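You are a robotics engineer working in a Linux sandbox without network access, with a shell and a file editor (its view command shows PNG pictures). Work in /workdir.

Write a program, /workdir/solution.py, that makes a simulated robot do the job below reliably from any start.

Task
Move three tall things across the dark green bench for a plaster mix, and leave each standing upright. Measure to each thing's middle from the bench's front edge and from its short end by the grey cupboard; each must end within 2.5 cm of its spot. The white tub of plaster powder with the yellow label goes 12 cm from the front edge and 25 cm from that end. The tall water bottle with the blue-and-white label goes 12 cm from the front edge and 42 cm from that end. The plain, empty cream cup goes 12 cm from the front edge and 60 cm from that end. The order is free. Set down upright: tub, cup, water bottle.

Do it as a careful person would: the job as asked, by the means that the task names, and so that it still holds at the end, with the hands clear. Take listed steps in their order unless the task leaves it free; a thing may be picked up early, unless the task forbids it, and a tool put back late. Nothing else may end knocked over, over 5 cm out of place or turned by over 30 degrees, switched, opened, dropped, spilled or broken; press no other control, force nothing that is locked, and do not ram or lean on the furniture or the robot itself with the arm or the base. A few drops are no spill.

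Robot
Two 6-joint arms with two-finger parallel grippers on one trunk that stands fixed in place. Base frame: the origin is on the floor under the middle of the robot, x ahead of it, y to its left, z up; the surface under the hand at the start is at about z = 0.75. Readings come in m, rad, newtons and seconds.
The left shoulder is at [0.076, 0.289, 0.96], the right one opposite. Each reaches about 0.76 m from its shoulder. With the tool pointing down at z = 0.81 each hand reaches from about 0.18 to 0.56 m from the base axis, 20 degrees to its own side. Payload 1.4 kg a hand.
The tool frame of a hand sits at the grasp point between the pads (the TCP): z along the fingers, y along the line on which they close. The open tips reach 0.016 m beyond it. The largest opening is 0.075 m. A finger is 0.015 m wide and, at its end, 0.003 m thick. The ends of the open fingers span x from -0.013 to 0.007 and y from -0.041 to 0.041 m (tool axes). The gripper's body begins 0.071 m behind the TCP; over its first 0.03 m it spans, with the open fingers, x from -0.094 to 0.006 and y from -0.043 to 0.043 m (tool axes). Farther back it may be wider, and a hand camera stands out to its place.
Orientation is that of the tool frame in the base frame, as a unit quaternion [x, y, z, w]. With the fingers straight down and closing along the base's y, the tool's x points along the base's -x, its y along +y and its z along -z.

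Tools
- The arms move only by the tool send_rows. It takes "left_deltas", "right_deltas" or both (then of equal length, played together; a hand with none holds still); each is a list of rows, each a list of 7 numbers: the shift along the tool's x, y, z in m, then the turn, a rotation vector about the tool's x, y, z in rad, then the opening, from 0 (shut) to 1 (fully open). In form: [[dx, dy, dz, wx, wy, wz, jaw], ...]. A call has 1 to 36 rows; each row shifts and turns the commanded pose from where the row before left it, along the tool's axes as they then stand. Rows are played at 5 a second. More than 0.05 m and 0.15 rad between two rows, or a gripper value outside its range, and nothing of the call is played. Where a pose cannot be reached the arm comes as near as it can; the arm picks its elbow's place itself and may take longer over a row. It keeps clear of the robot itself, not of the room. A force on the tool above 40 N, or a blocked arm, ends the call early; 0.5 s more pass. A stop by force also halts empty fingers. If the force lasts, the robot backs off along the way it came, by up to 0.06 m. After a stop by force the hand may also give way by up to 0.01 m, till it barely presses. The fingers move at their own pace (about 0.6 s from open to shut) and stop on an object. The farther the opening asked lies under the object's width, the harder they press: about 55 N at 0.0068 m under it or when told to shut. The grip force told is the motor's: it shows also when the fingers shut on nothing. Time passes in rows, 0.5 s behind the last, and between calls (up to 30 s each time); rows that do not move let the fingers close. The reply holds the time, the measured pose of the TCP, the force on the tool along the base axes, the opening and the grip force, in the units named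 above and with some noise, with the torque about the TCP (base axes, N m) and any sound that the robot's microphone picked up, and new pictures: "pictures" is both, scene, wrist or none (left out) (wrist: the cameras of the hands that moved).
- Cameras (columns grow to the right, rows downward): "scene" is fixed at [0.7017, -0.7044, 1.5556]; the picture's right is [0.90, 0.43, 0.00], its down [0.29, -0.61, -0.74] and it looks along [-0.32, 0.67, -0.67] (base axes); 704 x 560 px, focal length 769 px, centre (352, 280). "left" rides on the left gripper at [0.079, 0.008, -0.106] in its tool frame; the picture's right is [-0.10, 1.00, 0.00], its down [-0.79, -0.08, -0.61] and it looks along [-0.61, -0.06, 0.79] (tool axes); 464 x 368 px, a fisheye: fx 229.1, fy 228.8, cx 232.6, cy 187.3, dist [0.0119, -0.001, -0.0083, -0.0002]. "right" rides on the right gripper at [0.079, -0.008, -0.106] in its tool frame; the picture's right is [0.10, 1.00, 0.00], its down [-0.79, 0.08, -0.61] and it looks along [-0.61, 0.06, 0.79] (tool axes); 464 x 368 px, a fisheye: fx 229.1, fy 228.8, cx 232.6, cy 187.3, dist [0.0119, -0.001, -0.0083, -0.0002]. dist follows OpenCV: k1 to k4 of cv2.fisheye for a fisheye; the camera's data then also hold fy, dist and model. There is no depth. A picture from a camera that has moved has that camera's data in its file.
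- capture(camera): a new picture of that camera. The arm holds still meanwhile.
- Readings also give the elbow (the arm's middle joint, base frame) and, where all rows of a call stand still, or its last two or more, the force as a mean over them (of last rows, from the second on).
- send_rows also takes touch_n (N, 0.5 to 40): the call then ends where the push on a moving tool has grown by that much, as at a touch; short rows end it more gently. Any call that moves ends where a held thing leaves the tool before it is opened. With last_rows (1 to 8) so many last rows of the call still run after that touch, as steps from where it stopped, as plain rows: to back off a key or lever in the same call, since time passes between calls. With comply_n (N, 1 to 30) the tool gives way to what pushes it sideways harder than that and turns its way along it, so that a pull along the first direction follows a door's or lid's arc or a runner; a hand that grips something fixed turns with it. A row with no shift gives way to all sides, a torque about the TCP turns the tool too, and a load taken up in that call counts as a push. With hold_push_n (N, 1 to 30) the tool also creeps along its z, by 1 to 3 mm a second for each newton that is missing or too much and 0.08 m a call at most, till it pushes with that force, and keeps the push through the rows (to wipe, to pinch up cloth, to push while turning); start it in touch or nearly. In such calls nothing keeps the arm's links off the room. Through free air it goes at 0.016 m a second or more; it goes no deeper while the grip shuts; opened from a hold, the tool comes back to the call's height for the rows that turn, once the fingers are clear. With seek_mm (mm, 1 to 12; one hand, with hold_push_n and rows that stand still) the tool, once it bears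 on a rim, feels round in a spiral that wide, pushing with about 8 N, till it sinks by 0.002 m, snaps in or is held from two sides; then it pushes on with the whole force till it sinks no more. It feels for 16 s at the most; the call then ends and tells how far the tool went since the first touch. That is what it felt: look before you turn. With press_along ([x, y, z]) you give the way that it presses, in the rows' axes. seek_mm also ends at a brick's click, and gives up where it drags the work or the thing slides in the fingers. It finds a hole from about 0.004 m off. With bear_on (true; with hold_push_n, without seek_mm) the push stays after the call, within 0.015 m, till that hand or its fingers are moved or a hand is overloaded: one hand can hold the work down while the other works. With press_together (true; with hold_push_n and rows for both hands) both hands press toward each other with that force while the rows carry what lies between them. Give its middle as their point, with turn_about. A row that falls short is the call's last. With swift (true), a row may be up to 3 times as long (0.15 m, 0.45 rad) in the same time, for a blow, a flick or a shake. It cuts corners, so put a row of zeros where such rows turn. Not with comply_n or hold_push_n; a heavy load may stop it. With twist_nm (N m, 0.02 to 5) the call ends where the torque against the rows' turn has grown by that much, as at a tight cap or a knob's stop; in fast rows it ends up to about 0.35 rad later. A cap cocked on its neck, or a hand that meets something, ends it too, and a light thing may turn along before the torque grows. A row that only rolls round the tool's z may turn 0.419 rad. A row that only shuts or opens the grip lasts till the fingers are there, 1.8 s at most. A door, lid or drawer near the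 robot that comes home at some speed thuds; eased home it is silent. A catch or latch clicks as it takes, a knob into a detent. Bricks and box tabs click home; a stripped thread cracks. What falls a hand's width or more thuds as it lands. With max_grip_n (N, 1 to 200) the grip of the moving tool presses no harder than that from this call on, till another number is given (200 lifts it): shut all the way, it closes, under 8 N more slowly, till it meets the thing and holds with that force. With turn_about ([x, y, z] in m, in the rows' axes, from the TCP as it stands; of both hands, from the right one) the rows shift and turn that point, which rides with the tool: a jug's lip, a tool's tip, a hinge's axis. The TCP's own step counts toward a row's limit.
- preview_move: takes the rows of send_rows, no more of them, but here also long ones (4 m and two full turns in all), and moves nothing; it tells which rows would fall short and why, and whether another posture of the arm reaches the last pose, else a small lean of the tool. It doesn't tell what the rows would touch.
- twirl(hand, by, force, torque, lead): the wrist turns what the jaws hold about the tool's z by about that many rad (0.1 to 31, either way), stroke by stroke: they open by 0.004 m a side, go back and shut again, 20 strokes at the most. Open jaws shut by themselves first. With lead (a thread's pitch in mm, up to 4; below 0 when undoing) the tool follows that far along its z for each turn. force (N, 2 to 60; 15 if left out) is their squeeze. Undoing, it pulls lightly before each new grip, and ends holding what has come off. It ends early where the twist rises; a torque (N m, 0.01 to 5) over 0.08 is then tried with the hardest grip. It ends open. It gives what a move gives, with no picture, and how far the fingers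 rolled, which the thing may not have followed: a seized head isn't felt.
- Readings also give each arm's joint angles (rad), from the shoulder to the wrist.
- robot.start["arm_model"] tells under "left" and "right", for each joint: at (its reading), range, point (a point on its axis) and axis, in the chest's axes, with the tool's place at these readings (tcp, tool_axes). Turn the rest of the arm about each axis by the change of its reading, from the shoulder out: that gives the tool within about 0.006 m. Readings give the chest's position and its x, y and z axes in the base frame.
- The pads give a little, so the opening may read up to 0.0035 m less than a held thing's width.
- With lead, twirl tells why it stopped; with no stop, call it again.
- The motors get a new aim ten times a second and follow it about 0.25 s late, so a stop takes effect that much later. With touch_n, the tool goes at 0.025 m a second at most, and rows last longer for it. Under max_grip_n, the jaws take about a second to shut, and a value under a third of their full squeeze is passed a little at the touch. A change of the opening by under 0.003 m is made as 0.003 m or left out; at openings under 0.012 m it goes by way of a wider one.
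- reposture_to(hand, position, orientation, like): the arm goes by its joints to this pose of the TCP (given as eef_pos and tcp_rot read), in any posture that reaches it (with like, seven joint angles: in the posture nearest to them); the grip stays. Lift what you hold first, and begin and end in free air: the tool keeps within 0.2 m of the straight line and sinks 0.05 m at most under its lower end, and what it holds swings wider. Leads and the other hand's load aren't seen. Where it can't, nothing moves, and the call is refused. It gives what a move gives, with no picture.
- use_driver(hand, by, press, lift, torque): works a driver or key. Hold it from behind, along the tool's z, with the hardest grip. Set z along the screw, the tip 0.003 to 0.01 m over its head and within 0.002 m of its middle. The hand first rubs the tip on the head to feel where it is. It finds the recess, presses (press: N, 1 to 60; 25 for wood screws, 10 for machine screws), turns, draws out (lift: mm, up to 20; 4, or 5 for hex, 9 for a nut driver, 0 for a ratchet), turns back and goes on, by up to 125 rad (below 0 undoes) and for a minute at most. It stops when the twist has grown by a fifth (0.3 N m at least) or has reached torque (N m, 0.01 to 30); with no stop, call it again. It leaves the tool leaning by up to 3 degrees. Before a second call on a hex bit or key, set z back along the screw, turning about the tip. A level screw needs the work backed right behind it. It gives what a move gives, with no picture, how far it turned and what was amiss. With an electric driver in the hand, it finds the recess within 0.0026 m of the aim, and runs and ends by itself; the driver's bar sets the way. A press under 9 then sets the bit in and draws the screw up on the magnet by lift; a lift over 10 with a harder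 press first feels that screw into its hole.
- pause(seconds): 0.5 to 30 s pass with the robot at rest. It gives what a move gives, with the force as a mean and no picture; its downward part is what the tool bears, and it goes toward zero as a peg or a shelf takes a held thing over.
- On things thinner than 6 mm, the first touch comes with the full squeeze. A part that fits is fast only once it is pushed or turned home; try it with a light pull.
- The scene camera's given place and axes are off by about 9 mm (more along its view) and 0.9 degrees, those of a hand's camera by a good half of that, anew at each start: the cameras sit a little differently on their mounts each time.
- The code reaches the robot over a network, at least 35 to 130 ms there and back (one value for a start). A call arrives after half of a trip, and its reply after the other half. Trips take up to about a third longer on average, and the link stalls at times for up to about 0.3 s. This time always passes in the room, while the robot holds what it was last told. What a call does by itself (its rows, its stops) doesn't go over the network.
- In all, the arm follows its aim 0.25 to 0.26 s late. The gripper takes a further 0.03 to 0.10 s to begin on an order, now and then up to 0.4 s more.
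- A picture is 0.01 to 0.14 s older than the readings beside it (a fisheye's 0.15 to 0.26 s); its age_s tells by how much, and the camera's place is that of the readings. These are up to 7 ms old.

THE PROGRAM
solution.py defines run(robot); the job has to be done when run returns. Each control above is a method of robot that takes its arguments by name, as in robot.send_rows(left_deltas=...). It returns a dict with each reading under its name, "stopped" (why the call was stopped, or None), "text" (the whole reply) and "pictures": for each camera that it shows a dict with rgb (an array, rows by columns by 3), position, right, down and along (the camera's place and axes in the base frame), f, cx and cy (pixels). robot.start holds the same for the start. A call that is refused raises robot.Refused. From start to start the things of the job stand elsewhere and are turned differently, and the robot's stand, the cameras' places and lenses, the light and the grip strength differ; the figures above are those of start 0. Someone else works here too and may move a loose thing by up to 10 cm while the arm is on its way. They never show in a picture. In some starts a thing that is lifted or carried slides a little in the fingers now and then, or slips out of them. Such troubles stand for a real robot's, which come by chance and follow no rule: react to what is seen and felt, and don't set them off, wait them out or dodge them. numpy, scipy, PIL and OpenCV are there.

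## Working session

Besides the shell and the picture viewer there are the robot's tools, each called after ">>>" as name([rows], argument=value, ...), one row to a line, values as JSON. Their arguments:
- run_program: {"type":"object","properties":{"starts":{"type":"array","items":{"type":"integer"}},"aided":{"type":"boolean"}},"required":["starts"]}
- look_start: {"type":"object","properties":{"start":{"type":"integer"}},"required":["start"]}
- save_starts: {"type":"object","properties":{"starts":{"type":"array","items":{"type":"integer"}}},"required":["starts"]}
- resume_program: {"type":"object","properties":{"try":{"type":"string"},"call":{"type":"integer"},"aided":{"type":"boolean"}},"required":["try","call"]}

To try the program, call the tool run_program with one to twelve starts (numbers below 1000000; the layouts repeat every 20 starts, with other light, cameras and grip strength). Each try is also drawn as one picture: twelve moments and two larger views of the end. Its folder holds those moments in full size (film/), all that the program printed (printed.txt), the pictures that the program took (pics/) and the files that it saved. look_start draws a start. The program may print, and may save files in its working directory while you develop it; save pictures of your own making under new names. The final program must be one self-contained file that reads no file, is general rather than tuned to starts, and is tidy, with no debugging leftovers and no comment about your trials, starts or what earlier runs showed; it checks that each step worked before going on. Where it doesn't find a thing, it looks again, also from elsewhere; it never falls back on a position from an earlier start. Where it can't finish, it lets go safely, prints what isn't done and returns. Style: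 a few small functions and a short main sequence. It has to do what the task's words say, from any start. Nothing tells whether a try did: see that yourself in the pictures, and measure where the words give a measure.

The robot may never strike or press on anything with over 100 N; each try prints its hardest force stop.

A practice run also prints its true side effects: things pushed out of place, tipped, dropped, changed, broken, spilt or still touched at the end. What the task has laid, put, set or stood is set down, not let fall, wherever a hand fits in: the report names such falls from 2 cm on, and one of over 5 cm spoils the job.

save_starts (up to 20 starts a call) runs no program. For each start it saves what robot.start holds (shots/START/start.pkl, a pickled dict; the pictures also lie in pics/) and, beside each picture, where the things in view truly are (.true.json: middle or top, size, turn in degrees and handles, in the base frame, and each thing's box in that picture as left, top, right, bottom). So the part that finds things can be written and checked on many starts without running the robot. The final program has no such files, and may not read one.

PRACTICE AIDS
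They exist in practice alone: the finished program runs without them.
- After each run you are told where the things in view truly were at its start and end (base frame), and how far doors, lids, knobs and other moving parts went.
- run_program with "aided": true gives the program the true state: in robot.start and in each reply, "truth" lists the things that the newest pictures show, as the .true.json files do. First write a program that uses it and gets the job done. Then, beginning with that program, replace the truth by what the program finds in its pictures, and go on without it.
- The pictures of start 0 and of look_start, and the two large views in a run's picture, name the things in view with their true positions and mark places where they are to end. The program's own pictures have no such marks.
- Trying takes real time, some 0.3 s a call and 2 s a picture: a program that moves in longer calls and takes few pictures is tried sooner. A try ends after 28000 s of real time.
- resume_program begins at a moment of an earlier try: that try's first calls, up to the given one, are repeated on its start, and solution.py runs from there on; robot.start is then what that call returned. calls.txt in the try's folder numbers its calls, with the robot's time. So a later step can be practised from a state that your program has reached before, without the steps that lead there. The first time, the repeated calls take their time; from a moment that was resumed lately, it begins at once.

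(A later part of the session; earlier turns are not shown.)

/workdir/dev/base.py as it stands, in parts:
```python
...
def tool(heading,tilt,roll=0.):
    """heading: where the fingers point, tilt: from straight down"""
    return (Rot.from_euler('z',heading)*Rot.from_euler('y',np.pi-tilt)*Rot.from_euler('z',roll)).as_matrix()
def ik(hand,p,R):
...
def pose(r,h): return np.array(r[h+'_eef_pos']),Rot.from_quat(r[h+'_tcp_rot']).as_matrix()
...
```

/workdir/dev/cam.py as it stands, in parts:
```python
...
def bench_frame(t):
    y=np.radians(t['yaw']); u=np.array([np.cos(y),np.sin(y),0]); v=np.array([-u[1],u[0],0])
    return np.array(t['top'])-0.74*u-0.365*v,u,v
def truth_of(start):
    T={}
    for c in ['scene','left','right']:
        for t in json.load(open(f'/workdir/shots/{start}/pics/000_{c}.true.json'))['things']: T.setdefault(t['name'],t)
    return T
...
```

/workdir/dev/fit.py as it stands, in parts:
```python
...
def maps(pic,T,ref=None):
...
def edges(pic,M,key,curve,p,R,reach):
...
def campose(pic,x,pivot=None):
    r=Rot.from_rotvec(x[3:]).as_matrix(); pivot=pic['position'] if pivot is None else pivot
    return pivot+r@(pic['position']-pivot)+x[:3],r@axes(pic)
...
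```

View /workdir/v/a.png

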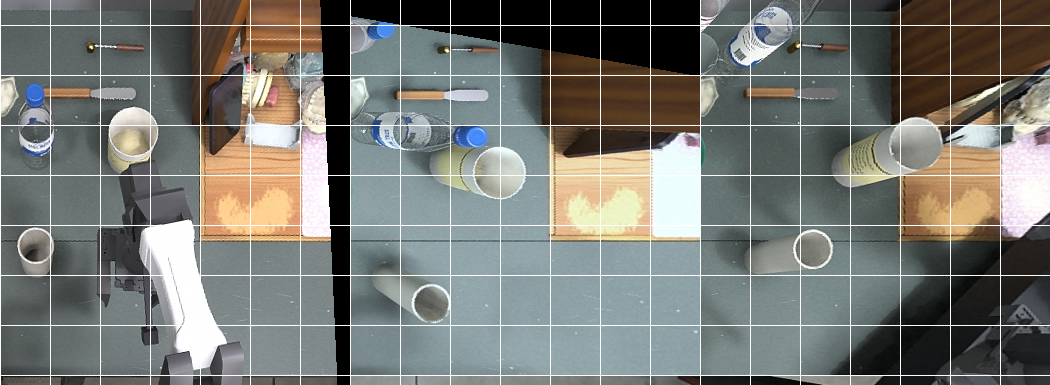

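```bash
cd /workdir; cat > dev/p1_head.py <<'E'
"""Stand the plaster tub, the water bottle and the cup on their spots along the bench's front edge.

All cameras are aligned with the bench's edges, and the things are found by colour and outline.
Each thing is gripped under the eye of the hand's camera (tub and cup by the rim, the bottle by
its cap), carried just above the bench round whatever is in the way, set down and measured anew.
Lengths are in m and angles in rad; a pose is a shift and a rotation vector, a frame is 4 x 4.
"""
from dataclasses import dataclass, field
from functools import cache
from itertools import product

import cv2
import numpy as np
from scipy import ndimage
from scipy.optimize import least_squares
from scipy.sparse import csr_matrix
from scipy.sparse.csgraph import dijkstra
from scipy.spatial.transform import Rotation

# The bench's own axes: x from the cupboard end along the front edge, y from that edge to the back.
BENCH_Z = 0.75
BENCH_LENGTH, BENCH_DEPTH = 1.48, 0.73
SEAM = 0.27                     # the joint in the bench top
SHELF = np.array([0.78, 0.41])  # the near corner of the shelf unit
CLUTTER_TOP = BENCH_Z + 0.1     # bowl, scale and the like stay under this
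TRAVEL_Z = BENCH_Z + 0.25       # a hand that keeps above this clears the bottle

CLOSE_ENOUGH = 0.016            # leaves room for measuring error within the 0.025 allowed
HOVER = 0.05                    # height over the grip from which the hand takes aim
MAX_MOVES = 14

CELL = 0.01
GRID = np.stack(np.meshgrid(np.arange(0.1, 1.0, CELL), np.arange(-0.6, 0.6, CELL), indexing="ij"), -1)
CELLS = GRID.reshape(-1, 2)

SIDES = {"left": 1, "right": -1}
# The hand and wrist as balls (x, y, z, radius) in the tool's axes.
HAND_BALLS = np.array([
    [-0.003, 0.025, 0.003, 0.014], [-0.003, -0.025, 0.003, 0.014],
    [-0.015, 0.03, -0.035, 0.026], [-0.015, -0.03, -0.035, 0.026],
    [-0.02, 0.04, -0.075, 0.032], [-0.02, -0.04, -0.075, 0.032],
    [-0.07, 0.035, -0.075, 0.032], [-0.07, -0.035, -0.075, 0.032],
    [0.082, 0, -0.11, 0.022], [0.04, 0, -0.12, 0.02],
    [-0.044, 0, -0.14, 0.04], [-0.11, 0, -0.166, 0.05], [-0.044, 0, -0.24, 0.05]])
# The two sides of an open finger as the hand's camera sees them, in the tool's axes.
FINGER_OUTER = np.array([[6, 40.5, 11.4], [6, 44.9, -12.2], [6, 52.2, -29.9], [6, 57.6, -42.8]]) / 1000
FINGER_INNER = np.array([[1.2, 37.5, 17.6], [-10.7, 37.5, 10.7], [-21.8, 37.5, -4.1], [-30.9, 37.5, -18.4]]) / 1000


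class Mishap(Exception):
    """A step did not work out."""


E
cat > dev/p2_geo.py <<'E'
# ---------------------------------------------------------------- geometry

def frame_of(pose):
    frame = np.eye(4)
    frame[:3, :3], frame[:3, 3] = cv2.Rodrigues(np.array(pose[3:], float))[0], pose[:3]
    return frame


def pose_of(frame):
    return np.r_[frame[:3, 3], Rotation.from_matrix(frame[:3, :3]).as_rotvec()]


def placed(frame, points):
    return points @ frame[:3, :3].T + frame[:3, 3]


def shifted(frames, by):
    frames = np.array(frames)
    frames[..., :3, 3] += by
    return frames


def at_height(xy, z):
    return np.concatenate([xy, np.full(xy.shape[:-1] + (1,), z)], -1)


def tool_frames(positions, headings, tilt, lean=0.0):
    """Tool frames with the fingers raised by tilt from straight down, towards each heading."""
    angles = np.stack(np.broadcast_arrays(headings, lean, np.pi - tilt), -1)
    frames = np.tile(np.eye(4), angles.shape[:-1] + (1, 1))
    frames[..., :3, :3] = Rotation.from_euler("ZXY", angles).as_matrix()
    frames[..., :3, 3] = positions
    return frames


def ramp(values, zero, one):
    return np.clip((values - zero) / (one - zero), 0, 1)


def cell_at(xy):
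    index = np.rint((xy - CELLS[0]) / CELL).astype(int)
    return np.ravel_multi_index((index[..., 0], index[..., 1]), GRID.shape[:2], mode="clip")


# ---------------------------------------------------------------- bodies and their outlines
# An outline holds three rows of points: on it, a little further along it, and a little inside it.

def straight_outline(start, end, inward, count):
    points = np.linspace(start, end, count)
    return np.array([points, points + 0.001 * np.subtract(end, start), points + 0.001 * np.array(inward)])


@dataclass(eq=False)
class Bench:
    pose: np.ndarray

    def outlines(self, _eye):
        yield "top", straight_outline((0.02, 0, 0), (1.2, 0, 0), (0, 1, 0), 70)
        yield "top", straight_outline((0, 0.02, 0), (0, 0.7, 0), (1, 0, 0), 50)
        yield "top", straight_outline((0.02, BENCH_DEPTH, 0), (0.7, BENCH_DEPTH, 0), (0, -1, 0), 30)
        yield "line", straight_outline((0.02, SEAM, 0), (0.75, SEAM, 0), (0, 1, 0), 40)

    def measure(self, xy):
        """Distances from the cupboard end and from the front edge."""
        return (xy - self.pose[:2]) @ frame_of(self.pose)[:2, :2]

    def point(self, measures):
        return self.pose[:2] + frame_of(self.pose)[:2, :2] @ measures

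    def inside(self, xy):
        """How far within the bench's edges."""
        measures = self.measure(xy)
        return np.minimum(measures, (BENCH_LENGTH, BENCH_DEPTH) - measures).min(-1)

    def from_shelf(self, xy):
        return np.linalg.norm(np.maximum(SHELF - self.measure(xy), 0), axis=-1)


@dataclass(eq=False)
class Fingers:
    pose: np.ndarray

    def outlines(self, _eye):
        sides = ((FINGER_OUTER, -1), (FINGER_INNER, 1))
        for sign, (corners, inward) in product((1, -1), sides):
            corners = corners * (1, sign, 1)
            pieces = [straight_outline(a, b, (0, sign * inward, 0), 6) for a, b in zip(corners, corners[1:])]
            yield "shade", np.concatenate(pieces, 1)


@dataclass(eq=False)
class Thing:
    name: str
    spot: tuple         # from the cupboard end, from the front edge
    radius: float
    height: float
    colour: str         # of the part whose outline is traced
    part: tuple         # that part: its lower and upper height, and its radius at each
    marks: tuple        # rings of colour that tell it: colour, weight, radius, lower and upper height
    grip: tuple         # distance from the axis, height, lean of the wall
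    jaw: float          # opening before the grip
    tilts: tuple        # of the fingers, in degrees from straight down
    lift: float         # carrying height
    pose: np.ndarray = field(default_factory=lambda: np.zeros(6))

    def outlines(self, eye):
        low, high, r_low, r_high = self.part

        def wall(angle, share):
            radius = r_low + (r_high - r_low) * share
            return np.c_[radius * np.cos(angle), radius * np.sin(angle), low + (high - low) * share]

        at_eye = r_low + (r_high - r_low) * (eye[2] - low) / (high - low)
        half = np.arccos(np.clip(at_eye / np.hypot(*eye[:2]), -1, 1))
        steps, ones = np.linspace(0.08, 0.92, 14), np.ones(14)
        near, far = half * (2 * steps - 1), half + 2 * (np.pi - half) * steps
        arcs = np.r_[far if eye[2] > high else near, near if eye[2] > low else far]
        angle = np.arctan2(eye[1], eye[0]) + np.r_[arcs, half * ones, -half * ones]
        share, on_arc = np.r_[ones, 0 * ones, steps, steps], np.arange(56) < 28
        points = wall(angle, share)
        along = wall(angle + 0.02 * on_arc, share + 0.02 * ~on_arc)
        yield self.colour, np.array([points, along, points + 0.02 * ((0, 0, (low + high) / 2) - points)])


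def things_of_the_job():
    return [
        Thing("tub", spot=(0.25, 0.12), radius=0.046, height=0.09,
              colour="pale", part=(0, 0.09, 0.040, 0.0458),
              marks=(("pale", 1, 0.034, 0.01, 0.085), ("bench", -2, 0.034, 0.01, 0.085),
                     ("yellow", 1.5, 0.03, 0.01, 0.05), ("bench", 0.6, 0.07, 0, 0.09)),
              grip=(0.042, 0.073, 0.064), jaw=0.6, tilts=(20, 30, 40, 50, 58), lift=0.02),
        Thing("bottle", spot=(0.42, 0.12), radius=0.033, height=0.216,
              colour="blue", part=(0.1965, 0.215, 0.0151, 0.0151),
              marks=(("blue", 1.2, 0.006, 0.2, 0.212), ("bench", -0.5, 0.02, 0.08, 0.11),
                     ("blue", 1, 0.025, 0.07, 0.12)),
              grip=(0, 0.203, 0), jaw=1.0, tilts=(45, 55, 65, 75, 85), lift=0.016),
        Thing("cup", spot=(0.60, 0.12), radius=0.034, height=0.095,
              colour="pale", part=(0, 0.095, 0.0297, 0.033),
              marks=(("pale", 1, 0.022, 0.01, 0.09), ("bench", -2, 0.022, 0.01, 0.09),
                     ("yellow", -1.5, 0.022, 0.01, 0.05), ("bench", 0.8, 0.055, 0, 0.095)),
              grip=(0.029, 0.078, 0.035), jaw=0.55, tilts=(20, 30, 40, 50), lift=0.02),
    ]


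E
cat > dev/p3_see.py <<'E'
# ---------------------------------------------------------------- seeing

def camera_frame(picture):
    axes = np.array([picture[key] for key in ("right", "down", "along")]).T
    return frame_of(np.r_[picture["position"], Rotation.from_matrix(axes).as_rotvec()])


def tints(rgb):
    """Red over green, blue over green, and brightness, as logarithms."""
    red, green, blue = np.log(cv2.GaussianBlur(rgb.astype(np.float32), (0, 0), 1) + 4).transpose(2, 0, 1)
    return np.dstack([red - green, blue - green, green])


def colour_maps(rgb, bench_tint):
    """For each colour, how much each pixel has of it (0 to 1), judged against the bench's green."""
    red, blue, light = (tints(rgb) - bench_tint).transpose(2, 0, 1)
    green, lit = ramp(np.hypot(red, 0.7 * blue), 0.10, 0.03), ramp(light, -0.9, -0.6)
    return {
        "bench": green * ramp(light, -1.4, -1.0),
        "top": green * lit,
        "pale": ramp(red, 0.02, 0.11) * ramp(red, 0.45, 0.3) * lit,
        "yellow": ramp(blue, -0.1, -0.22) * ramp(red, 0.02, 0.1) * ramp(red, 0.35, 0.25) * lit,
        "blue": ramp(blue, 0.1, 0.4),
        "shade": -1.5 * light,
        "rgb": cv2.GaussianBlur(rgb.astype(np.float32), (0, 0), 0.7),
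    }


def pixels_of(picture, points):
    """Where points, given in the camera's axes, lie in the picture."""
    aside = np.hypot(points[..., 0], points[..., 1]) + 1e-12
    angle = np.arctan2(aside, points[..., 2])
    seen = np.minimum(angle, 1.3)
    if "dist" in picture:
        radius = seen * np.polyval([*picture["dist"][::-1], 1], seen ** 2)
    else:
        radius = np.tan(seen)
    focal = np.array([picture["f"], picture.get("fy", picture["f"])])
    return (picture["cx"], picture["cy"]) + focal * points[..., :2] * ((radius + angle - seen) / aside)[..., None]


def sample(image, pixels):
    """The image's values at rows of pixels; NaN outside it."""
    return cv2.remap(image.astype(np.float32, copy=False), pixels.astype(np.float32), None, cv2.INTER_LINEAR,
                     borderMode=cv2.BORDER_CONSTANT, borderValue=(np.nan,) * 4)


class Camera:
    """A camera on a carrier (a tool, or the room). Its pose is the error in the carrier's told place."""

    def __init__(self, name, picture, carrier=None):
        self.name, self.pose, self.tint = name, np.zeros(6), None
        self.on_hand = carrier is not None
        self.told_mount = np.linalg.inv(carrier) @ camera_frame(picture) if self.on_hand else np.eye(4)
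        self.mount = self.told_mount
        self.spread = np.repeat((0.005, 0.04) if self.on_hand else (0.007, 0.011), 3)

    def learn_tint(self, picture):
        """The bench's colour: the commonest greenish tint among what lies at its height within reach."""
        points = placed(np.linalg.inv(camera_frame(picture)), at_height(GRID[15:60, 25:95], BENCH_Z))
        seen = sample(tints(picture["rgb"]), pixels_of(picture, points)).reshape(-1, 3)
        seen = seen[(seen[:, 0] > -0.35) & (seen[:, 2] > np.log(45))]
        if len(seen) < 50:
            raise Mishap(f"the {self.name} camera does not see the bench")
        self.tint = np.median(seen[seen[:, 0] <= np.quantile(seen[:, 0], 0.4)], 0)
        for _ in range(3):
            self.tint = np.median(seen[np.hypot(*(seen - self.tint).T[:2]) < 0.05], 0)

    def learn_mount(self, picture):
        """Find how the camera really sits on its hand, from where it sees the open fingers."""
        view = View(self, picture, masked=False)
        view.carrier, self.pose = np.eye(4), np.zeros(6)
        support = align([view], [Fingers(np.zeros(6))], {view: np.repeat((0.005, 0.005), 3)}, (24, 14, 8, 4, 3))
        if min(support.values()) < 6:
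            raise Mishap(f"the {self.name} camera does not make out its fingers")
        self.mount = view.frame()

    def blind(self, picture, opening):
        """The pixels that the lens's rim and the camera's own hand take up."""
        rows, columns = np.indices(picture["rgb"].shape[:2])
        blind = (np.hypot(columns - picture["cx"], rows - picture["cy"]) > 1.08 * picture["f"]).astype(np.uint8)
        finger = np.vstack([FINGER_INNER, (-0.06, 0.0375, -0.06), (0.006, 0.07, -0.06), FINGER_OUTER[::-1]])
        finger[:, 1] -= (0.075 - opening) / 2
        body = np.array([(-0.05, y, -0.055) for y in np.linspace(-0.08, 0.08, 5)] + [(0, 0.07, -0.17), (0, -0.07, -0.17)])
        for part in (finger, finger * (1, -1, 1), body):
            corners = pixels_of(picture, placed(np.linalg.inv(self.mount), part))
            cv2.fillPoly(blind, [np.rint(corners).astype(np.int32)], 1)
        return cv2.dilate(blind, np.ones((7, 7))) > 0


class View:
    """A picture, sorted into colours. Its pose is its own small error on top of its camera's."""

    def __init__(self, camera, picture, opening=0.075, masked=True):
        self.camera, self.picture, self.pose = camera, picture, np.zeros(6)
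        self.carrier = camera_frame(picture) @ np.linalg.inv(camera.told_mount)
        self.spread = np.repeat((0.002, 0.008) if camera.on_hand else 0.0, 3 if camera.on_hand else 6)
        self.maps = colour_maps(picture["rgb"], camera.tint)
        if camera.on_hand and masked:
            blind = camera.blind(picture, opening)
            for image in self.maps.values():
                image[blind] = np.nan

    def frame(self):
        return self.carrier @ frame_of(self.camera.pose + self.pose) @ self.camera.mount

    def project(self, points, frame=np.eye(4)):
        return pixels_of(self.picture, placed(np.linalg.inv(self.frame()) @ frame, points))

    def colour_at(self, colour, points):
        return sample(self.maps[colour], self.project(points))

    def trace(self, colour, outline, frame, reach):
        """Seek the outline within reach pixels across it: its points, where they show, and its normals."""
        pixels, along, inward = self.project(outline, frame)
        normals = (along - pixels)[:, ::-1] * (1, -1)
        normals /= np.linalg.norm(normals, axis=1, keepdims=True) + 1e-12
        normals *= -np.sign(np.sum((inward - pixels) * normals, 1))[:, None]
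        offsets = np.arange(-reach - 3, reach + 3.1, 0.5)
        across = pixels[:, None] + offsets[:, None] * normals[:, None]
        rgb, offsets = sample(self.maps["rgb"], across), offsets[6:-6]
        if colour == "line":
            light, bench = np.log(rgb[..., 1] + 1), sample(self.maps["bench"], across)
            dip = 12 * (np.minimum(light[:, :-12], light[:, 12:]) - light[:, 6:-6])
            step, sharpness = np.minimum(dip, 1.5) * np.minimum(bench[:, :-12], bench[:, 12:]), np.maximum(dip, 0)
        else:
            amount = sample(self.maps[colour], across)
            step, sharpness = amount[:, :-12] - amount[:, 12:], np.linalg.norm(rgb[:, 7:-5] - rgb[:, 5:-7], axis=2)
        step = np.nan_to_num(step)
        best = np.argmax(cv2.blur(step, (7, 1)) - 0.1 * (offsets / reach) ** 2, 1)
        found = step[np.arange(len(best)), best] > 0.5
        weights = (abs(offsets - offsets[best, None]) <= 2.5) * np.nan_to_num(sharpness) ** 4 + 1e-12
        edge = pixels + normals * (weights @ offsets / weights.sum(1))[:, None]
        return outline[0, found], edge[found], normals[found]


def align(views, bodies, spreads, reaches):
    """Adjust the poses in spreads (owner: how far each part may be off) till the bodies' outlines lie
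    on the edges in the views. Returns how many points bear out each (body, number of its outline)."""
    free = {owner: np.flatnonzero(spread) for owner, spread in spreads.items()}
    scale = np.concatenate([np.asarray(spreads[owner])[parts] for owner, parts in free.items()])
    values = np.concatenate([owner.pose[parts] for owner, parts in free.items()])
    expected = np.concatenate([owner.pose[parts] * (owner in bodies) for owner, parts in free.items()])

    def adopt(values):
        for owner, parts in free.items():
            owner.pose[parts], values = values[:len(parts)], values[len(parts):]

    def misses(view, body, points, edge, normals):
        return np.sum((view.project(points, frame_of(body.pose)) - edge) * normals, 1)

    def strain(values, traces, slack):
        adopt(values)
        miss = np.concatenate([misses(*pair, *found) for pair, found in traces.items()]) / slack
        return np.r_[np.sign(miss) * np.sqrt(np.log1p(miss ** 2)), (values - expected) / scale]

    def trace_all(view, body, reach):
        frame = frame_of(body.pose)
        eye = (np.linalg.inv(frame) @ view.frame())[:3, 3]
        return [view.trace(colour, outline, frame, reach) for colour, outline in body.outlines(eye)]

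    for reach in reaches:
        traces = {pair: [np.concatenate(part) for part in zip(*trace_all(*pair, reach))]
                  for pair in product(views, bodies)}
        values = least_squares(strain, values, x_scale=0.01, max_nfev=7, args=(traces, reach / 5)).x
        adopt(values)
    support = {}
    for view, body in product(views, bodies):
        for number, found in enumerate(trace_all(view, body, reaches[-1])):
            support[body, number] = support.get((body, number), 0) + np.sum(abs(misses(view, body, *found)) < 1.2)
    return support


def rough_bench(views):
    """The rectangle of the bench's size that best covers what looks like bench from above."""
    steps = np.arange(-1.8, 1.8, 0.02)
    plane = np.stack(np.meshgrid(steps, steps), -1)
    points, near = at_height(plane, BENCH_Z), np.linalg.norm(plane, axis=-1) < 1.2
    evidence = near * sum(np.nan_to_num(view.colour_at("bench", points) - 0.25) for view in views)
    size = round(BENCH_LENGTH / 0.02), round(BENCH_DEPTH / 0.02)
    fits = []
    for yaw in np.radians(np.arange(-178, 0, 2)):
        turned = plane @ frame_of((0, 0, 0, 0, 0, yaw))[:2, :2].T
        cover = cv2.boxFilter(np.nan_to_num(sample(evidence, (turned - steps[0]) / 0.02)), -1, size,
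                              anchor=(0, 0), borderType=cv2.BORDER_CONSTANT)
        fits.append((cover.max(), *turned.reshape(-1, 2)[cover.argmax()], BENCH_Z, 0, 0, yaw))
    return Bench(np.array(max(fits)[1:]))


def likeness(thing, views):
    """For each cell, how much the views look as if the thing stood there."""
    total = 0
    for view in views:
        score = 0
        for colour, weight, radius, low, high in thing.marks:
            angles = 2.4 * np.arange(20)
            ring = np.c_[radius * np.cos(angles), radius * np.sin(angles), np.linspace(low, high, 20)]
            score += weight * np.nan_to_num(view.colour_at(colour, at_height(CELLS, BENCH_Z)[:, None] + ring)).mean(1)
        score = np.maximum(score, -0.5).reshape(GRID.shape[:2])
        total += score + ndimage.maximum_filter(score, 3)
    return total.ravel() / 2


def behind(thing, view, points):
    """Whether the view's lines of sight through these points meet the thing."""
    eye = view.frame()[:3, 3]
    slope = (points - eye)[..., :2] / (points - eye)[..., 2:]
    foot = eye[:2] + slope * (BENCH_Z - eye[2]) - thing.pose[:2]
    rise = np.clip(-np.sum(foot * slope, -1) / np.sum(slope ** 2, -1), 0, thing.height)
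    return np.linalg.norm(foot + slope * rise[..., None], axis=-1) < thing.radius + 0.012


def bare_cells(views, height=0.0):
    points = at_height(GRID, BENCH_Z + height)
    return np.any([view.colour_at("bench", points) > 0.6 for view in views], 0)


def cluttered_cells(views, things):
    """Cells that no view shows as bare, unless one of the job's things accounts for that."""
    clutter = np.zeros(GRID.shape[:2], bool)
    for height in (0, 0.06):
        points = at_height(GRID, BENCH_Z + height)
        covered = [(view.colour_at("bench", points) < 0.4) & ~np.any([behind(t, view, points) for t in things], 0)
                   for view in views]
        clutter |= np.any(covered, 0) & ~bare_cells(views, height)
    return ndimage.binary_opening(clutter, np.ones((2, 2)))


E
cat > dev/p4_arm.py <<'E'
# ---------------------------------------------------------------- moving

class Arm:
    """One arm. Frames are the tool's true ones: the reading, corrected by what its camera has shown."""

    def __init__(self, robot, hand):
        self.robot, self.hand, self.reading, self.jaw = robot, hand, robot.start, 1.0
        self.base = np.array([0.06, 0.3 * SIDES[hand]])
        self.camera = Camera(hand, robot.start["pictures"][hand], self.told_frame())

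    def told_frame(self):
        turn = Rotation.from_quat(self.reading[f"{self.hand}_tcp_rot"]).as_rotvec()
        return frame_of(np.r_[self.reading[f"{self.hand}_eef_pos"], turn])

    def frame(self):
        return self.told_frame() @ frame_of(self.camera.pose)

    def opening(self):
        return self.reading[f"{self.hand}_opening"]

    def reaches(self, frames):
        """Whether the arm gets to these frames with its elbow and wrist short of their ends."""
        frames = frames @ np.linalg.inv(frame_of(self.camera.pose))
        fingers = frames[..., :3, 2]
        wrist = (frames @ (-0.044, 0, -0.1663, 1))[..., :3] - (*self.base, 0.96)
        out = np.hypot(wrist[..., 0], wrist[..., 1])
        pitch = np.arctan2(-fingers[..., 2], np.sum(fingers[..., :2] * wrist[..., :2], -1) / out)
        ahead, up = out - 0.02 - 0.074 * np.cos(pitch), wrist[..., 2] + 0.074 * np.sin(pitch)
        span = np.hypot(ahead, up)
        bend = np.arccos(np.clip((0.2522 ** 2 + span ** 2 - 0.264 ** 2) / (2 * 0.2522 * span), -1, 1))
        wrist_angle = pitch + np.arctan2(up, ahead) - bend - 0.24
        return (span > 0.11) & (span < 0.506) & (abs(wrist_angle) < 1.46) & (wrist[..., 0] > 0.03)

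    def overhead(self, frame):
        """The frame raised till the whole hand clears the things, and drawn back into reach."""
        lowest = np.min(placed(frame, HAND_BALLS[:, :3])[:, 2] - HAND_BALLS[:, 3])
        raised = shifted(frame, (0, 0, max(TRAVEL_Z - lowest, 0)))
        back = np.r_[self.base - frame[:2, 3], 0]
        options = np.array([shifted(raised, share * back) for share in np.arange(0, 0.3, 0.01)])
        return options[np.argmax(self.reaches(options))]

    def send(self, rows, **options):
        for first in range(0, len(rows), 36):
            deltas = [[*map(float, row), self.jaw] for row in rows[first:first + 36]]
            self.reading = self.robot.send_rows(**{f"{self.hand}_deltas": deltas}, pictures="none", **options)
            if self.reading["stopped"] and "touch_n" not in options:
                raise Mishap(f"the {self.hand} arm stopped: {self.reading['stopped']}")

    def move(self, *targets, step=0.035, **options):
        """Go through these frames in straight lines, by at most step a row."""
        rows, now = [], self.told_frame()
        for target in targets:
            target = target @ np.linalg.inv(frame_of(self.camera.pose))
            shift, turn = np.split(pose_of(np.linalg.inv(now) @ target), 2)
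            count = int(max(np.linalg.norm(shift) / step, np.linalg.norm(turn) / 0.1)) + 1
            for done in range(count):
                rows.append(np.r_[Rotation.from_rotvec(-turn * done / count).apply(shift), turn] / count)
            now = target
        self.send(rows, **options)

    def off(self, target):
        return np.linalg.norm(self.frame()[:3, 3] - target[:3, 3])

    def settle(self, target, within=0.0015):
        """Make up for sag and friction till the tool is at the target."""
        for _ in range(5):
            if self.off(target) < within:
                return
            self.move(target, step=0.012)
        if self.off(target) > within + 0.008:
            raise Mishap(f"the {self.hand} hand stays {self.off(target):.3f} m off its aim")

    def set_jaw(self, jaw, rows=3):
        self.jaw = jaw
        self.send(np.zeros((rows, 6)))

    def lookout(self, heading, tilt, ahead=0.0):
        """A frame near the arm's own base, out of the other's way, from which to look over the bench."""
        heading = -SIDES[self.hand] * np.radians(heading)
        wrist = np.r_[self.base + (0.14 + ahead, 0.03 * SIDES[self.hand]), 1.25]
        frame = tool_frames(wrist, heading, np.radians(tilt))
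        return shifted(frame, frame[:3, :3] @ (0.044, 0, 0.1663))

    def look(self):
        return View(self.camera, self.robot.capture(camera=self.hand)["pictures"][self.hand], self.opening())


E
cat > t5.py <<'E'
import sys; sys.path.insert(0,'dev')
from base import *
for h in ['right']:
  for hd,t,a in [(25,15,0),(25,45,0),(25,10,0),(45,30,.06),(5,30,.06)]:
    R=tool(np.radians(hd),np.radians(t)); w=np.array([.2+a,-.33,1.25]); p=w+R@[.044,0,.1663]
    print(hd,t,p,p+R@[.079,0,-.106],ik(h,p,R))
E
python3 t5.py
```

```text
25 15 [ 0.2005 -0.3298  1.078 ] [ 0.1065 -0.3736  1.1599] [-0.2111 -0.4392  0.      1.7389  1.6314  1.4141 -0.6308]
25 45 [ 0.2784 -0.2935  1.1013] [ 0.1598 -0.3487  1.1204] [-0.2111 -0.5675  0.      1.8589  1.1769  1.1302 -0.491 ]
25 10 [ 0.1869 -0.3361  1.0786] [ 0.0997 -0.3768  1.1693] [-0.2111 -0.4204  0.      1.7253  1.697   1.4659 -0.6401]
45 30 [ 0.2919 -0.2981  1.084 ] [ 0.206  -0.384   1.1363] [-0.1489 -0.2716  0.      1.6503  1.4323  1.157  -0.8643]
5 30 [ 0.3049 -0.3261  1.084 ] [ 0.1839 -0.3367  1.1363] [-0.1489 -0.3227  0.      1.708   1.2448  1.4535 -0.2055]
```

```bash
cd /workdir; python3 - <<'E'
import re
s=open('dev/p4_arm.py').read()
a=s.index('    def lookout(self'); b=s.index('    def look(self)')
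s=s[:a]+'''    def lookout(self, name):
        *position, heading, tilt = LOOKOUTS[name][self.hand]
        return tool_frames(position, np.radians(heading), np.radians(tilt))

'''+s[b:]
open('dev/p4_arm.py','w').write(s)
s=open('dev/p1_head.py').read()
s=s.replace('''# The hand and wrist as balls''','''# Where the hands look over the bench from (x, y, z, heading and tilt in degrees). They wait at "rest".
LOOKOUTS = {
    "near": {"left": (0.30, 0.30, 1.04, -25, 14), "right": (0.29, -0.22, 1.04, 30, 14)},
    "far": {"left": (0.42, 0.18, 1.08, -30, 35), "right": (0.38, -0.15, 1.08, 5, 35)},
    "rest": {"left": (0.25, 0.40, 1.08, -40, 42), "right": (0.25, -0.30, 1.08, 25, 42)},
}
# The hand and wrist as balls''')
open('dev/p1_head.py','w').write(s)
E
cat > dev/p5_plan.py <<'E'
# ---------------------------------------------------------------- planning

@dataclass
class Grip:
    """A way to hold a thing: the hand points away from its arm's base, turned by swing."""
    thing: Thing
    arm: Arm
    tilt: float
    swing: float
    side: int

    def frames(self, xy, z=BENCH_Z):
        """The tool's frames for the thing standing at xy, with its foot at z."""
        aside, height, lean = self.thing.grip
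        heading = np.arctan2(*(xy - self.arm.base).T[::-1]) + self.swing
        left = np.stack([-np.sin(heading), np.cos(heading)], -1)
        return tool_frames(at_height(xy + self.side * aside * left, z + height), heading, self.tilt, -self.side * lean)


@dataclass
class Move:
    cost: float
    grip: Grip
    route: np.ndarray


def crowding(gap):
    """The cost per metre of passing with this much room."""
    return np.exp(np.minimum((0.03 - gap) / 0.006, 12))


def grid_links():
    index = np.arange(len(CELLS)).reshape(GRID.shape[:2])
    pairs = [(index[:-1], index[1:]), (index[:, :-1], index[:, 1:]),
             (index[:-1, :-1], index[1:, 1:]), (index[:-1, 1:], index[1:, :-1])]
    first, second = (np.concatenate([cells.ravel() for cells in ends]) for ends in zip(*pairs))
    return first, second, np.linalg.norm(CELLS[first] - CELLS[second], axis=1)


class Planner:
    """Finds the order, grips and routes that keep the things and the hand furthest from everything."""

    def __init__(self, arms, bench, things, clutter):
        self.arms, self.bench, self.things, self.links = arms, bench, things, grid_links()
        clutter = clutter & (bench.inside(GRID) > 0.025)
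        self.from_clutter = ndimage.distance_transform_edt(~clutter).ravel() * CELL - CELL / 2
        self.spots = {thing: bench.point(thing.spot) for thing in things}

    def thing_gap(self, thing, xy, others):
        gaps = [self.from_clutter[cell_at(xy)], self.bench.from_shelf(xy), self.bench.inside(xy) + 0.01]
        gaps += [np.linalg.norm(xy - place, axis=-1) - other.radius for other, place in others]
        return np.min(gaps, 0) - thing.radius

    def hand_gap(self, arm, frames, others):
        balls = HAND_BALLS[:, :3] @ frames[:, :3, :3].transpose(0, 2, 1) + frames[:, None, :3, 3]
        forearm = balls[:, -1:] + np.array([[0.2], [0.4]]) * ((*arm.base, 1.1) - balls[:, -1:])
        balls, radii = np.concatenate([balls, forearm], 1), np.r_[HAND_BALLS[:, 3], 0.04, 0.04]
        xy, z = balls[..., :2], balls[..., 2]

        def to_column(distance, above):
            return np.hypot(np.maximum(distance, 0), np.maximum(above, 0))

        idle = next(other for other in self.arms if other is not arm).lookout("rest")
        gaps = [z - BENCH_Z, self.bench.from_shelf(xy), to_column(xy[..., 0] - 0.14, z - 0.92),
                to_column(self.from_clutter[cell_at(xy)], z - CLUTTER_TOP),
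                np.linalg.norm(balls - placed(idle, np.array((-0.03, 0, -0.09))), axis=-1) - 0.12]
        gaps += [to_column(np.linalg.norm(xy - place, axis=-1) - other.radius, z - BENCH_Z - other.height)
                 for other, place in others]
        return (np.min(gaps, 0) - radii).min(1)

    def descent_cost(self, grip, xy, others):
        """The cost of the hand's way between overhead and its grip on the thing at xy."""
        frame = grip.frames(xy)
        hover = shifted(frame, (0, 0, HOVER))
        way = np.concatenate([[frame], np.linspace(hover, grip.arm.overhead(hover), 4)])
        if not grip.arm.reaches(way).all():
            return np.inf
        return 0.03 * crowding(self.hand_gap(grip.arm, way, others)).sum()

    def grips(self, thing):
        sides = (1, -1) if thing.grip[0] else (0,)
        for arm, tilt, swing, side in product(self.arms, thing.tilts, (0, -25, 25), sides):
            yield Grip(thing, arm, np.radians(tilt), np.radians(swing), side), 0.004 * (tilt + abs(swing))

    def carries(self, thing, xy, others):
        """For each grip on the thing at xy: the cost of carrying it to each cell, and the way back."""
        first, second, length = self.links
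        on_bench = np.flatnonzero(self.bench.inside(CELLS) > thing.radius)
        room = crowding(self.thing_gap(thing, CELLS, others))
        for grip, awkward in self.grips(thing):
            fixed = awkward + self.descent_cost(grip, xy, others)
            if fixed > 50:
                continue
            frames = grip.frames(CELLS[on_bench], BENCH_Z + thing.lift / 2)
            within = grip.arm.reaches(frames)
            cells, toll = on_bench[within], np.full(len(CELLS), np.inf)
            toll[cells] = 1 + room[cells] + crowding(self.hand_gap(grip.arm, frames[within], others))
            weights = length * (toll[first] + toll[second]) / 2
            usable = np.isfinite(weights)
            graph = csr_matrix((weights[usable], (first[usable], second[usable])), shape=(len(CELLS),) * 2)
            costs, previous = dijkstra(graph, directed=False, indices=int(cell_at(xy)), return_predecessors=True)
            yield grip, fixed + costs, previous

    def best_move(self, carries, start, end, others):
        options = [(costs[cell_at(end)] + self.descent_cost(grip, end, others), grip, previous)
                   for grip, costs, previous in carries]
        cost, grip, previous = min(options, key=lambda option: option[0], default=(np.inf, None, None))
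        if np.isinf(cost):
            return Move(cost, None, np.array([start, end]))
        cells = [cell_at(end)]
        while previous[cells[-1]] >= 0:
            cells.append(previous[cells[-1]])
        route = ndimage.uniform_filter1d(CELLS[cells[::-1]], 3, axis=0, mode="nearest")
        return Move(cost, grip, np.vstack([start, route[2:-2:2], end]))

    def bring(self, thing, places):
        """The moves that bring one thing to its spot: one, or two with a change of grip between."""
        others = [(other, place) for other, place in places.items() if other is not thing]
        start, spot = places[thing], self.spots[thing]
        outward = list(self.carries(thing, start, others))
        direct = self.best_move(outward, start, spot, others)
        if direct.cost < 2.5 or not outward:
            return [direct]
        inward = list(self.carries(thing, spot, others))
        if not inward:
            return [direct]
        both = sum(np.min([costs for _, costs, _ in ways], 0) for ways in (outward, inward))
        both += 0.1 * crowding(self.thing_gap(thing, CELLS, others) - 0.02)
        relays = [[direct]]
        for cell in np.argsort(both)[:400:20]:
            first, last = self.best_move(outward, start, CELLS[cell], others), self.best_move(inward, spot, CELLS[cell], others)
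            relays.append([first, Move(last.cost + 1, last.grip, last.route[::-1])])
        return min(relays, key=total_cost)

    def park(self, thing, places):
        """A move that takes a thing out of the way of the others and of their spots."""
        others = [(other, place) for other, place in places.items() if other is not thing]
        ways = [(other, point) for other, place in others for point in np.linspace(place, self.spots[other], 12)]
        outward = list(self.carries(thing, places[thing], others))
        costs = np.min([costs for _, costs, _ in outward] or [np.zeros(len(CELLS))], 0)
        cell = np.argmin(costs + 0.01 * crowding(self.thing_gap(thing, CELLS, ways) - 0.03))
        return self.best_move(outward, places[thing], CELLS[cell], others)

    def best_order(self, todo, places):
        @cache
        def moves_of(thing, done):
            return self.bring(thing, {**places, **{other: self.spots[other] for other in done}})

        def finish(done):
            options = [moves_of(thing, done) + finish(done | {thing}) for thing in todo if thing not in done]
            return min(options, key=total_cost, default=[])

        return finish(frozenset())

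    def next_move(self, todo):
        places = {thing: thing.pose[:2].copy() for thing in self.things}
        plans = [self.best_order(todo, places)]
        if total_cost(plans[0]) > 12:
            for thing in self.things:
                aside = self.park(thing, places)
                if aside.cost < 6 and np.linalg.norm(aside.route[-1] - aside.route[0]) > 0.03:
                    plans.append([aside] + self.best_order([*dict.fromkeys([*todo, thing])], {**places, thing: aside.route[-1]}))
        move = min(plans, key=total_cost)[0]
        if move.cost > 60:
            raise Mishap("there is no clear way to move anything")
        return move


def total_cost(moves):
    return sum(min(move.cost, 1000) * (1 - 0.01 * number) for number, move in enumerate(moves))


E
cat > dev/p6_main.py <<'E'
# ---------------------------------------------------------------- the job

class Job:
    def __init__(self, robot):
        self.robot, self.things = robot, things_of_the_job()
        self.arms = [Arm(robot, hand) for hand in SIDES]
        self.scene = Camera("scene", robot.start["pictures"]["scene"])
        self.bench = self.clutter = self.bare = None

    def look_from_scene(self):
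        return View(self.scene, self.robot.capture(camera="scene")["pictures"]["scene"])

    def learn_cameras(self):
        self.scene.learn_tint(self.robot.start["pictures"]["scene"])
        for arm in self.arms:
            arm.move(arm.lookout("near"))
            picture = self.robot.capture(camera=arm.hand)["pictures"][arm.hand]
            arm.camera.learn_tint(picture)
            arm.camera.learn_mount(picture)

    def gather_views(self, lookouts):
        views = []
        for arm, name in product(self.arms, lookouts):
            arm.move(arm.lookout(name))
            views.append(arm.look())
        return views + [self.look_from_scene()]

    def find_bench(self, views, spreads):
        fresh = self.bench is None
        bench, self.bench = rough_bench(views) if fresh else self.bench, None
        spreads[bench] = (0.05, 0.05, 0, 0, 0, 0.1)
        support = align(views, [bench], spreads, (32, 24, 16, 10, 6) if fresh else (10, 6))
        if min(support[bench, 0], support[bench, 1]) < 20:
            raise Mishap("the bench's edges are not in sight")
        self.bench = bench

    def find_things(self, views, spreads):
        allowed = (self.bench.inside(CELLS) > 0.01) & (self.bench.from_shelf(CELLS) > 0.01)
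        for thing in self.things:
            score = np.where(allowed, likeness(thing, views), -np.inf)
            if score.max() < 1:
                raise Mishap(f"the {thing.name} is not in sight")
            thing.pose = np.r_[CELLS[score.argmax()], BENCH_Z, 0, 0, 0]
            allowed &= np.linalg.norm(CELLS - thing.pose[:2], axis=1) > thing.radius + 0.02
            spreads[thing] = (0.03, 0.03, 0, 0, 0, 0)
        support = align(views, [self.bench, *self.things], spreads, (12, 8, 5, 3))
        for thing in self.things:
            if support[thing, 0] < 40:
                raise Mishap(f"the {thing.name} is not seen standing upright")

    def survey(self):
        """Measure the bench, the things and the clutter; failing that, look again from more places."""
        for lookouts in (("near", "rest"), ("far", "near", "rest")):
            views = self.gather_views(lookouts)
            spreads = {owner: owner.spread for view in views for owner in (view, view.camera)}
            try:
                self.find_bench(views, spreads)
                self.find_things(views, spreads)
            except Mishap as mishap:
                trouble = mishap
                continue
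            self.clutter, self.bare = cluttered_cells(views, self.things), bare_cells(views)
            return
        raise trouble

    def check_nothing_moved(self, busy):
        """Bare bench where something stood at the survey means that it has been moved since."""
        views = [self.look_from_scene()] + [arm.look() for arm in self.arms if arm is not busy]
        stood = self.clutter.copy()
        for thing in self.things:
            stood |= np.linalg.norm(GRID - thing.pose[:2], axis=-1) < thing.radius
        stood = ndimage.binary_erosion(stood & ~self.bare & (self.bench.inside(GRID) > 0.02))
        if ndimage.binary_opening(stood & bare_cells(views), np.ones((2, 2))).sum() > 5:
            raise Mishap("something on the bench has been moved")

    def todo(self):
        return [thing for thing in self.things if self.miss(thing) > CLOSE_ENOUGH]

    def miss(self, thing):
        return np.linalg.norm(self.bench.measure(thing.pose[:2]) - thing.spot)


def sight(grip, within):
    """Where the hand's own camera sees the thing's foot; it has to be within that of where it was."""
    view, thing = grip.arm.look(), replace(grip.thing, pose=grip.thing.pose.copy())
    spreads = {thing: (0.02, 0.02, 0.01, 0, 0, 0), view: (0, 0, 0, 0.015, 0.015, 0.015)}
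    support = align([view], [thing], spreads, (30, 20, 12, 6, 4))
    if support[thing, 0] < 16 or np.linalg.norm(thing.pose[:3] - grip.thing.pose[:3]) > within:
        raise Mishap(f"the {thing.name} is not where it was")
    return thing.pose[:3]


def pick_up(job, grip):
    """Grip the thing and return the height at which the hand then has its foot."""
    arm, thing = grip.arm, grip.thing
    hover = grip.frames(thing.pose[:2], BENCH_Z + HOVER)
    arm.jaw = thing.jaw
    arm.move(arm.overhead(hover))
    job.check_nothing_moved(arm)
    arm.move(hover, step=0.025)
    foot = sight(grip, 0.03)
    arm.settle(grip.frames(foot[:2], foot[2] + 0.04))
    foot = sight(grip, 0.03)
    job.check_nothing_moved(arm)
    arm.settle(grip.frames(foot[:2], foot[2] + 0.04))
    arm.settle(grip.frames(foot[:2], foot[2]))
    sight(grip, 0.03)
    arm.set_jaw(0, rows=5)
    return foot


def carry(grip, route, foot):
    arm, z = grip.arm, foot[2] + grip.thing.lift
    arm.settle(grip.frames(foot[:2], z), within=0.003)
    arm.look()
    arm.move(*grip.frames(route[1:], z), step=0.016)
    arm.settle(grip.frames(route[-1], z), within=0.003)
    arm.look()


def set_down(grip, xy, foot):
    grip.arm.move(grip.frames(xy, foot[2] - 0.008), step=0.004, touch_n=8)


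def withdraw(arm, jaw):
    arm.set_jaw(jaw, rows=4)
    above = shifted(arm.frame(), (0, 0, HOVER))
    arm.move(above, step=0.015)
    arm.jaw = 1.0
    arm.move(arm.overhead(above), arm.lookout("rest"))


def perform(job, move):
    try:
        foot = pick_up(job, move.grip)
        carry(move.grip, move.route, foot)
        set_down(move.grip, move.route[-1], foot)
    except Mishap as mishap:
        print(f"Starting over: {mishap}.")
    withdraw(move.grip.arm, move.grip.thing.jaw)


def run(robot):
    job = Job(robot)
    try:
        job.learn_cameras()
        job.survey()
        for _ in range(MAX_MOVES):
            if not job.todo():
                break
            perform(job, Planner(job.arms, job.bench, job.things, job.clutter).next_move(job.todo()))
            job.survey()
    except Mishap as mishap:
        print(f"Not done: {mishap}.")
        return
    for thing in job.things:
        print(f"The {thing.name} stands {100 * job.miss(thing):.1f} cm from its spot.")
E
sed -i 's/from dataclasses import dataclass, field/from dataclasses import dataclass, field, replace/' dev/p1_head.py
cat > dev/hook.py <<'E'


# ================================================================ development only
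import pickle, time, traceback
np.set_printoptions(precision=4, suppress=True, linewidth=220)
class Recorder:
    def __init__(s, robot):
        s.robot, s.start, s.Refused, s.log, s.truth = robot, robot.start, getattr(robot, 'Refused', Exception), [('start', {}, robot.start)], {}
        s.note(robot.start)
    def note(s, r):
        for t in r.get('truth', []) or []: s.truth[t['name']] = t
    def __getattr__(s, name):
        def call(**kw):
            r = getattr(s.robot, name)(**kw); s.log.append((name, kw, r)); s.note(r)
            odd = [l for l in r['text'].split('\n') if name != 'capture' and not l.startswith(('time_s', 'left_', 'right_', 'chest', 'left joints', 'right joints'))]
            if odd or r['stopped']: print(f'   [{len(s.log)-1}] !!', r['stopped'], odd)
            return r
        return call
REC = None
NAMES = {'tub': 'plaster tub', 'cup': 'instrument cup', 'bottle': 'water bottle'}
def say(*a): print(f'[{len(REC.log)-1}]', *a)
def tru(thing):
    t = REC.truth.get(NAMES[thing.name])
    return None if t is None else np.r_[t['centre'][:2], t['foot_top_z'][0]]
def wrap(owner, name, after):
    f = owner[name] if isinstance(owner, dict) else getattr(owner, name)
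    def g(*a, **k):
        t = time.process_time(); r = f(*a, **k); after(r, time.process_time() - t, *a); return r
    owner.__setitem__(name, g) if isinstance(owner, dict) else setattr(owner, name, g)
def mm(v): return np.round(np.asarray(v) * 1000, 1).tolist()
def after_survey(r, dt, job):
    say(f'survey {dt:.1f}s bench', job.bench.pose[:2], np.degrees(job.bench.pose[5]).round(1), [(t.name, mm(job.bench.measure(t.pose[:2])), None if tru(t) is None else mm(t.pose[:2] - tru(t)[:2])) for t in job.things])
wrap(Job, 'survey', after_survey)
wrap(Planner, 'next_move', lambda m, dt, *a: say(f'plan {dt:.1f}s', m.grip.thing.name, m.grip.arm.hand, 'tilt', np.degrees(m.grip.tilt).round(), 'swing', np.degrees(m.grip.swing).round(), 'side', m.grip.side, 'cost', round(m.cost, 2), m.route[0], m.route[-1], len(m.route)))
G = globals()
LAST = {}
wrap(G, 'align', lambda r, dt, *a: LAST.update(s=[int(v) for v in r.values()]))
def state(g):
    t = REC.truth.get(NAMES[g.thing.name], {}); a = g.arm
    return f"tcp {a.frame()[:3,3]} open {a.opening()} F {a.reading[a.hand+'_ft_force']} gf {a.reading[a.hand+'_grasp_force']} true {tru(g.thing)} tilt {t.get('tilt')}"
wrap(G, 'sight', lambda r, dt, g, *a: say('  sight', r, LAST['s']))
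wrap(G, 'pick_up', lambda r, dt, job, g, *a: say('  picked', state(g)))
wrap(G, 'carry', lambda r, dt, g, *a: say('  carried', state(g)))
wrap(G, 'set_down', lambda r, dt, g, *a: say('  down', state(g)))
_run = run
def run(robot):
    global REC
    REC = Recorder(robot)
    try: _run(REC)
    finally:
        if hasattr(robot, 'Refused'): pickle.dump(REC.log, open('log.pkl', 'wb'))
E
cat > build.sh <<'E'
cd /workdir; cat dev/p[1-6]_*.py > dev/core.py; if [ "$1" = final ]; then cp dev/core.py solution.py; else cat dev/core.py dev/hook.py > solution.py; fi
E
sh build.sh; cat > t6.py <<'E'
import sys,time; sys.path.insert(0,'dev')
from core import *
import pickle
from cam import truth_of,bench_frame
from base import ik
class R: pass
for i in range(20):
    r=R(); r.start=pickle.load(open(f'shots/{i}/start.pkl','rb')); T=truth_of(i); job=Job(r)
    if i==0:
        for a in job.arms:
            for n in LOOKOUTS: f=a.lookout(n); print(a.hand,n,a.reaches(f),ik(a.hand,f[:3,3],f[:3,:3]))
    t=time.time()
    cams={'scene':job.scene,**{a.hand:a.camera for a in job.arms}}
    for n,c in cams.items():
        c.learn_tint(r.start['pictures'][n])
        if c.on_hand: c.learn_mount(r.start['pictures'][n])
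    views=[View(c,r.start['pictures'][n]) for n,c in cams.items()]
    sp={o:o.spread for v in views for o in (v,v.camera)}
    try:
        job.find_bench(views,sp); job.find_things(views,sp)
    except Mishap as m: print(i,m); continue
    o,u,v=bench_frame(T['workbench'])
    N={'tub': 'plaster tub', 'cup': 'instrument cup', 'bottle': 'water bottle'}
    print(i,round(time.time()-t,1),((job.bench.pose[:2]-o[:2])*1000).round(),(np.degrees(job.bench.pose[5])-T['workbench']['yaw']).round(1),[((job.bench.measure(t.pose[:2])-[(T[N[t.name]]['centre']-o)@u,(T[N[t.name]]['centre']-o)@v])*1000).round().tolist() for t in job.things])
E
python3 t6.py
```

```text
left near True [ 0.0043 -0.1458  0.      1.7044  1.3603  1.4693 -0.4207]
left far True [ 0.2847  0.0778  0.      1.4127  1.0536  1.4347 -0.1969]
left rest False [-0.8591 -0.2215  0.      1.6698  1.681   0.8378 -1.5526]
right near True [ 0.3366 -0.1371  0.      1.6983  1.3402  1.5258 -0.1816]
right far True [ 0.5068 -0.0029  0.      1.4919  1.0836  1.8066  0.3503]
right rest True [-0.2726 -0.6444  0.      1.9457  1.2408  1.1201 -0.5675]
0 3.5 [-0.  2.] -0.0 [[6.0, 1.0], [5.0, 2.0], [2.0, -1.0]]
1 3.1 [0. 2.] 0.1 [[-0.0, 1.0], [-2.0, 2.0], [-1.0, -0.0]]
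2 the bottle is not in sight
3 3.2 [-7.  1.] 0.5 [[5.0, 2.0], [4.0, 2.0], [4.0, 1.0]]
4 the bench's edges are not in sight
5 the bench's edges are not in sight
6 3.2 [4. 2.] -0.5 [[4.0, 1.0], [3.0, 3.0], [3.0, 1.0]]
7 the tub is not seen standing upright
8 the bench's edges are not in sight
9 3.1 [-2. -6.] 0.0 [[-3.0, 1.0], [-5.0, 4.0], [-4.0, 0.0]]
10 the bench's edges are not in sight
11 the bench's edges are not in sight
12 the bottle is not in sight
13 the bench's edges are not in sight
14 3.2 [-564. -569.] 90.1 [[-288.0, -320.0], [164.0, -235.0], [-287.0, 49.0]]
15 the bench's edges are not in sight
16 the tub is not seen standing upright
17 the bench's edges are not in sight
18 the tub is not seen standing upright
19 the bench's edges are not in sight
```

```bash
cd /workdir; cat > t7.py <<'E'
import sys,time; sys.path.insert(0,'dev')
from core import *
import pickle
from cam import truth_of,bench_frame
import fit
class R: pass
for i in range(20):
    r=R(); r.start=pickle.load(open(f'shots/{i}/start.pkl','rb')); T=truth_of(i); job=Job(r)
    cams={'scene':job.scene,**{a.hand:a.camera for a in job.arms}}; d=[]
    for n,c in cams.items():
        c.learn_tint(r.start['pictures'][n]); d.append((c.tint-fit.maps(r.start['pictures'][n],T)['ref']).round(2).tolist())
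        if c.on_hand: c.learn_mount(r.start['pictures'][n])
    views=[View(c,r.start['pictures'][n]) for n,c in cams.items()]
    b=rough_bench(views); o,u,v=bench_frame(T['workbench'])
    print(i,((b.pose[:2]-o[:2])*1000).round(),(np.degrees(b.pose[5])-T['workbench']['yaw']).round(1),np.round(np.array(d,float),2).tolist())
E
python3 t7.py
```

```text
0 [ 71. 143.] -20.0 [[0.0, 0.01, 0.0], [-0.0, 0.0, 0.0], [0.0, 0.0, 0.01]]
1 [-77.  -8.] 4.0 [[-0.0, 0.0, -0.01], [-0.0, 0.0, -0.03], [-0.01, 0.0, -0.05]]
2 [ 20. 350.] 0.0 [[-0.0, 0.0, -0.01], [-0.0, 0.0, -0.0], [-0.0, 0.0, 0.01]]
3 [ 10. -10.] 0.0 [[0.0, 0.0, -0.01], [-0.0, -0.0, -0.02], [-0.0, -0.0, -0.03]]
4 [-10. 360.] 0.0 [[-0.0, 0.0, 0.01], [-0.0, 0.0, -0.04], [-0.0, 0.0, -0.02]]
5 [ 10. 350.] 0.0 [[-0.0, 0.0, 0.01], [-0.01, 0.0, 0.01], [-0.01, 0.0, 0.0]]
6 [10. 20.] 0.0 [[-0.01, 0.0, 0.02], [-0.0, -0.0, -0.01], [-0.0, 0.0, -0.03]]
7 [-10.  10.] 0.0 [[-0.0, 0.0, 0.01], [-0.0, -0.0, -0.01], [-0.0, -0.0, 0.07]]
8 [ 20. 350.] 0.0 [[-0.01, -0.01, -0.04], [-0.0, -0.0, -0.04], [-0.0, -0.0, -0.04]]
9 [ 0. 20.] 0.0 [[-0.0, 0.0, 0.01], [-0.0, -0.0, 0.02], [-0.0, 0.0, -0.0]]
10 [ 15. 312.] -2.0 [[-0.01, -0.01, -0.0], [-0.0, -0.0, -0.0], [-0.0, 0.0, -0.01]]
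11 [  0. 360.] 0.0 [[-0.0, 0.0, 0.02], [-0.0, 0.0, 0.01], [-0.0, 0.0, -0.01]]
12 [412. 475.] 3.0 [[-0.01, -0.0, -0.04], [-0.0, -0.0, -0.06], [-0.0, -0.01, -0.03]]
13 [-10. 290.] 0.0 [[-0.0, 0.0, 0.0], [-0.0, -0.0, -0.01], [-0.0, 0.0, -0.0]]
14 [-578. -625.] 93.0 [[-0.0, -0.0, -0.07], [-0.01, -0.0, 0.03], [-0.0, -0.0, -0.04]]
15 [195. 324.] -18.0 [[-0.0, -0.0, 0.0], [-0.0, 0.0, 0.0], [-0.0, 0.0, -0.01]]
16 [ 10. -10.] 0.0 [[-0.0, 0.0, -0.0], [-0.0, 0.0, -0.01], [-0.0, 0.0, -0.0]]
17 [-10. 360.] 0.0 [[-0.0, 0.0, 0.01], [-0.0, 0.0, -0.01], [-0.0, 0.0, -0.01]]
18 [-22.  -3.] 2.0 [[-0.0, 0.0, -0.0], [-0.0, -0.0, 0.0], [-0.0, 0.0, 0.02]]
19 [  0. 240.] 0.0 [[-0.0, 0.0, -0.01], [-0.0, -0.0, -0.01], [-0.0, 0.0, -0.0]]
```

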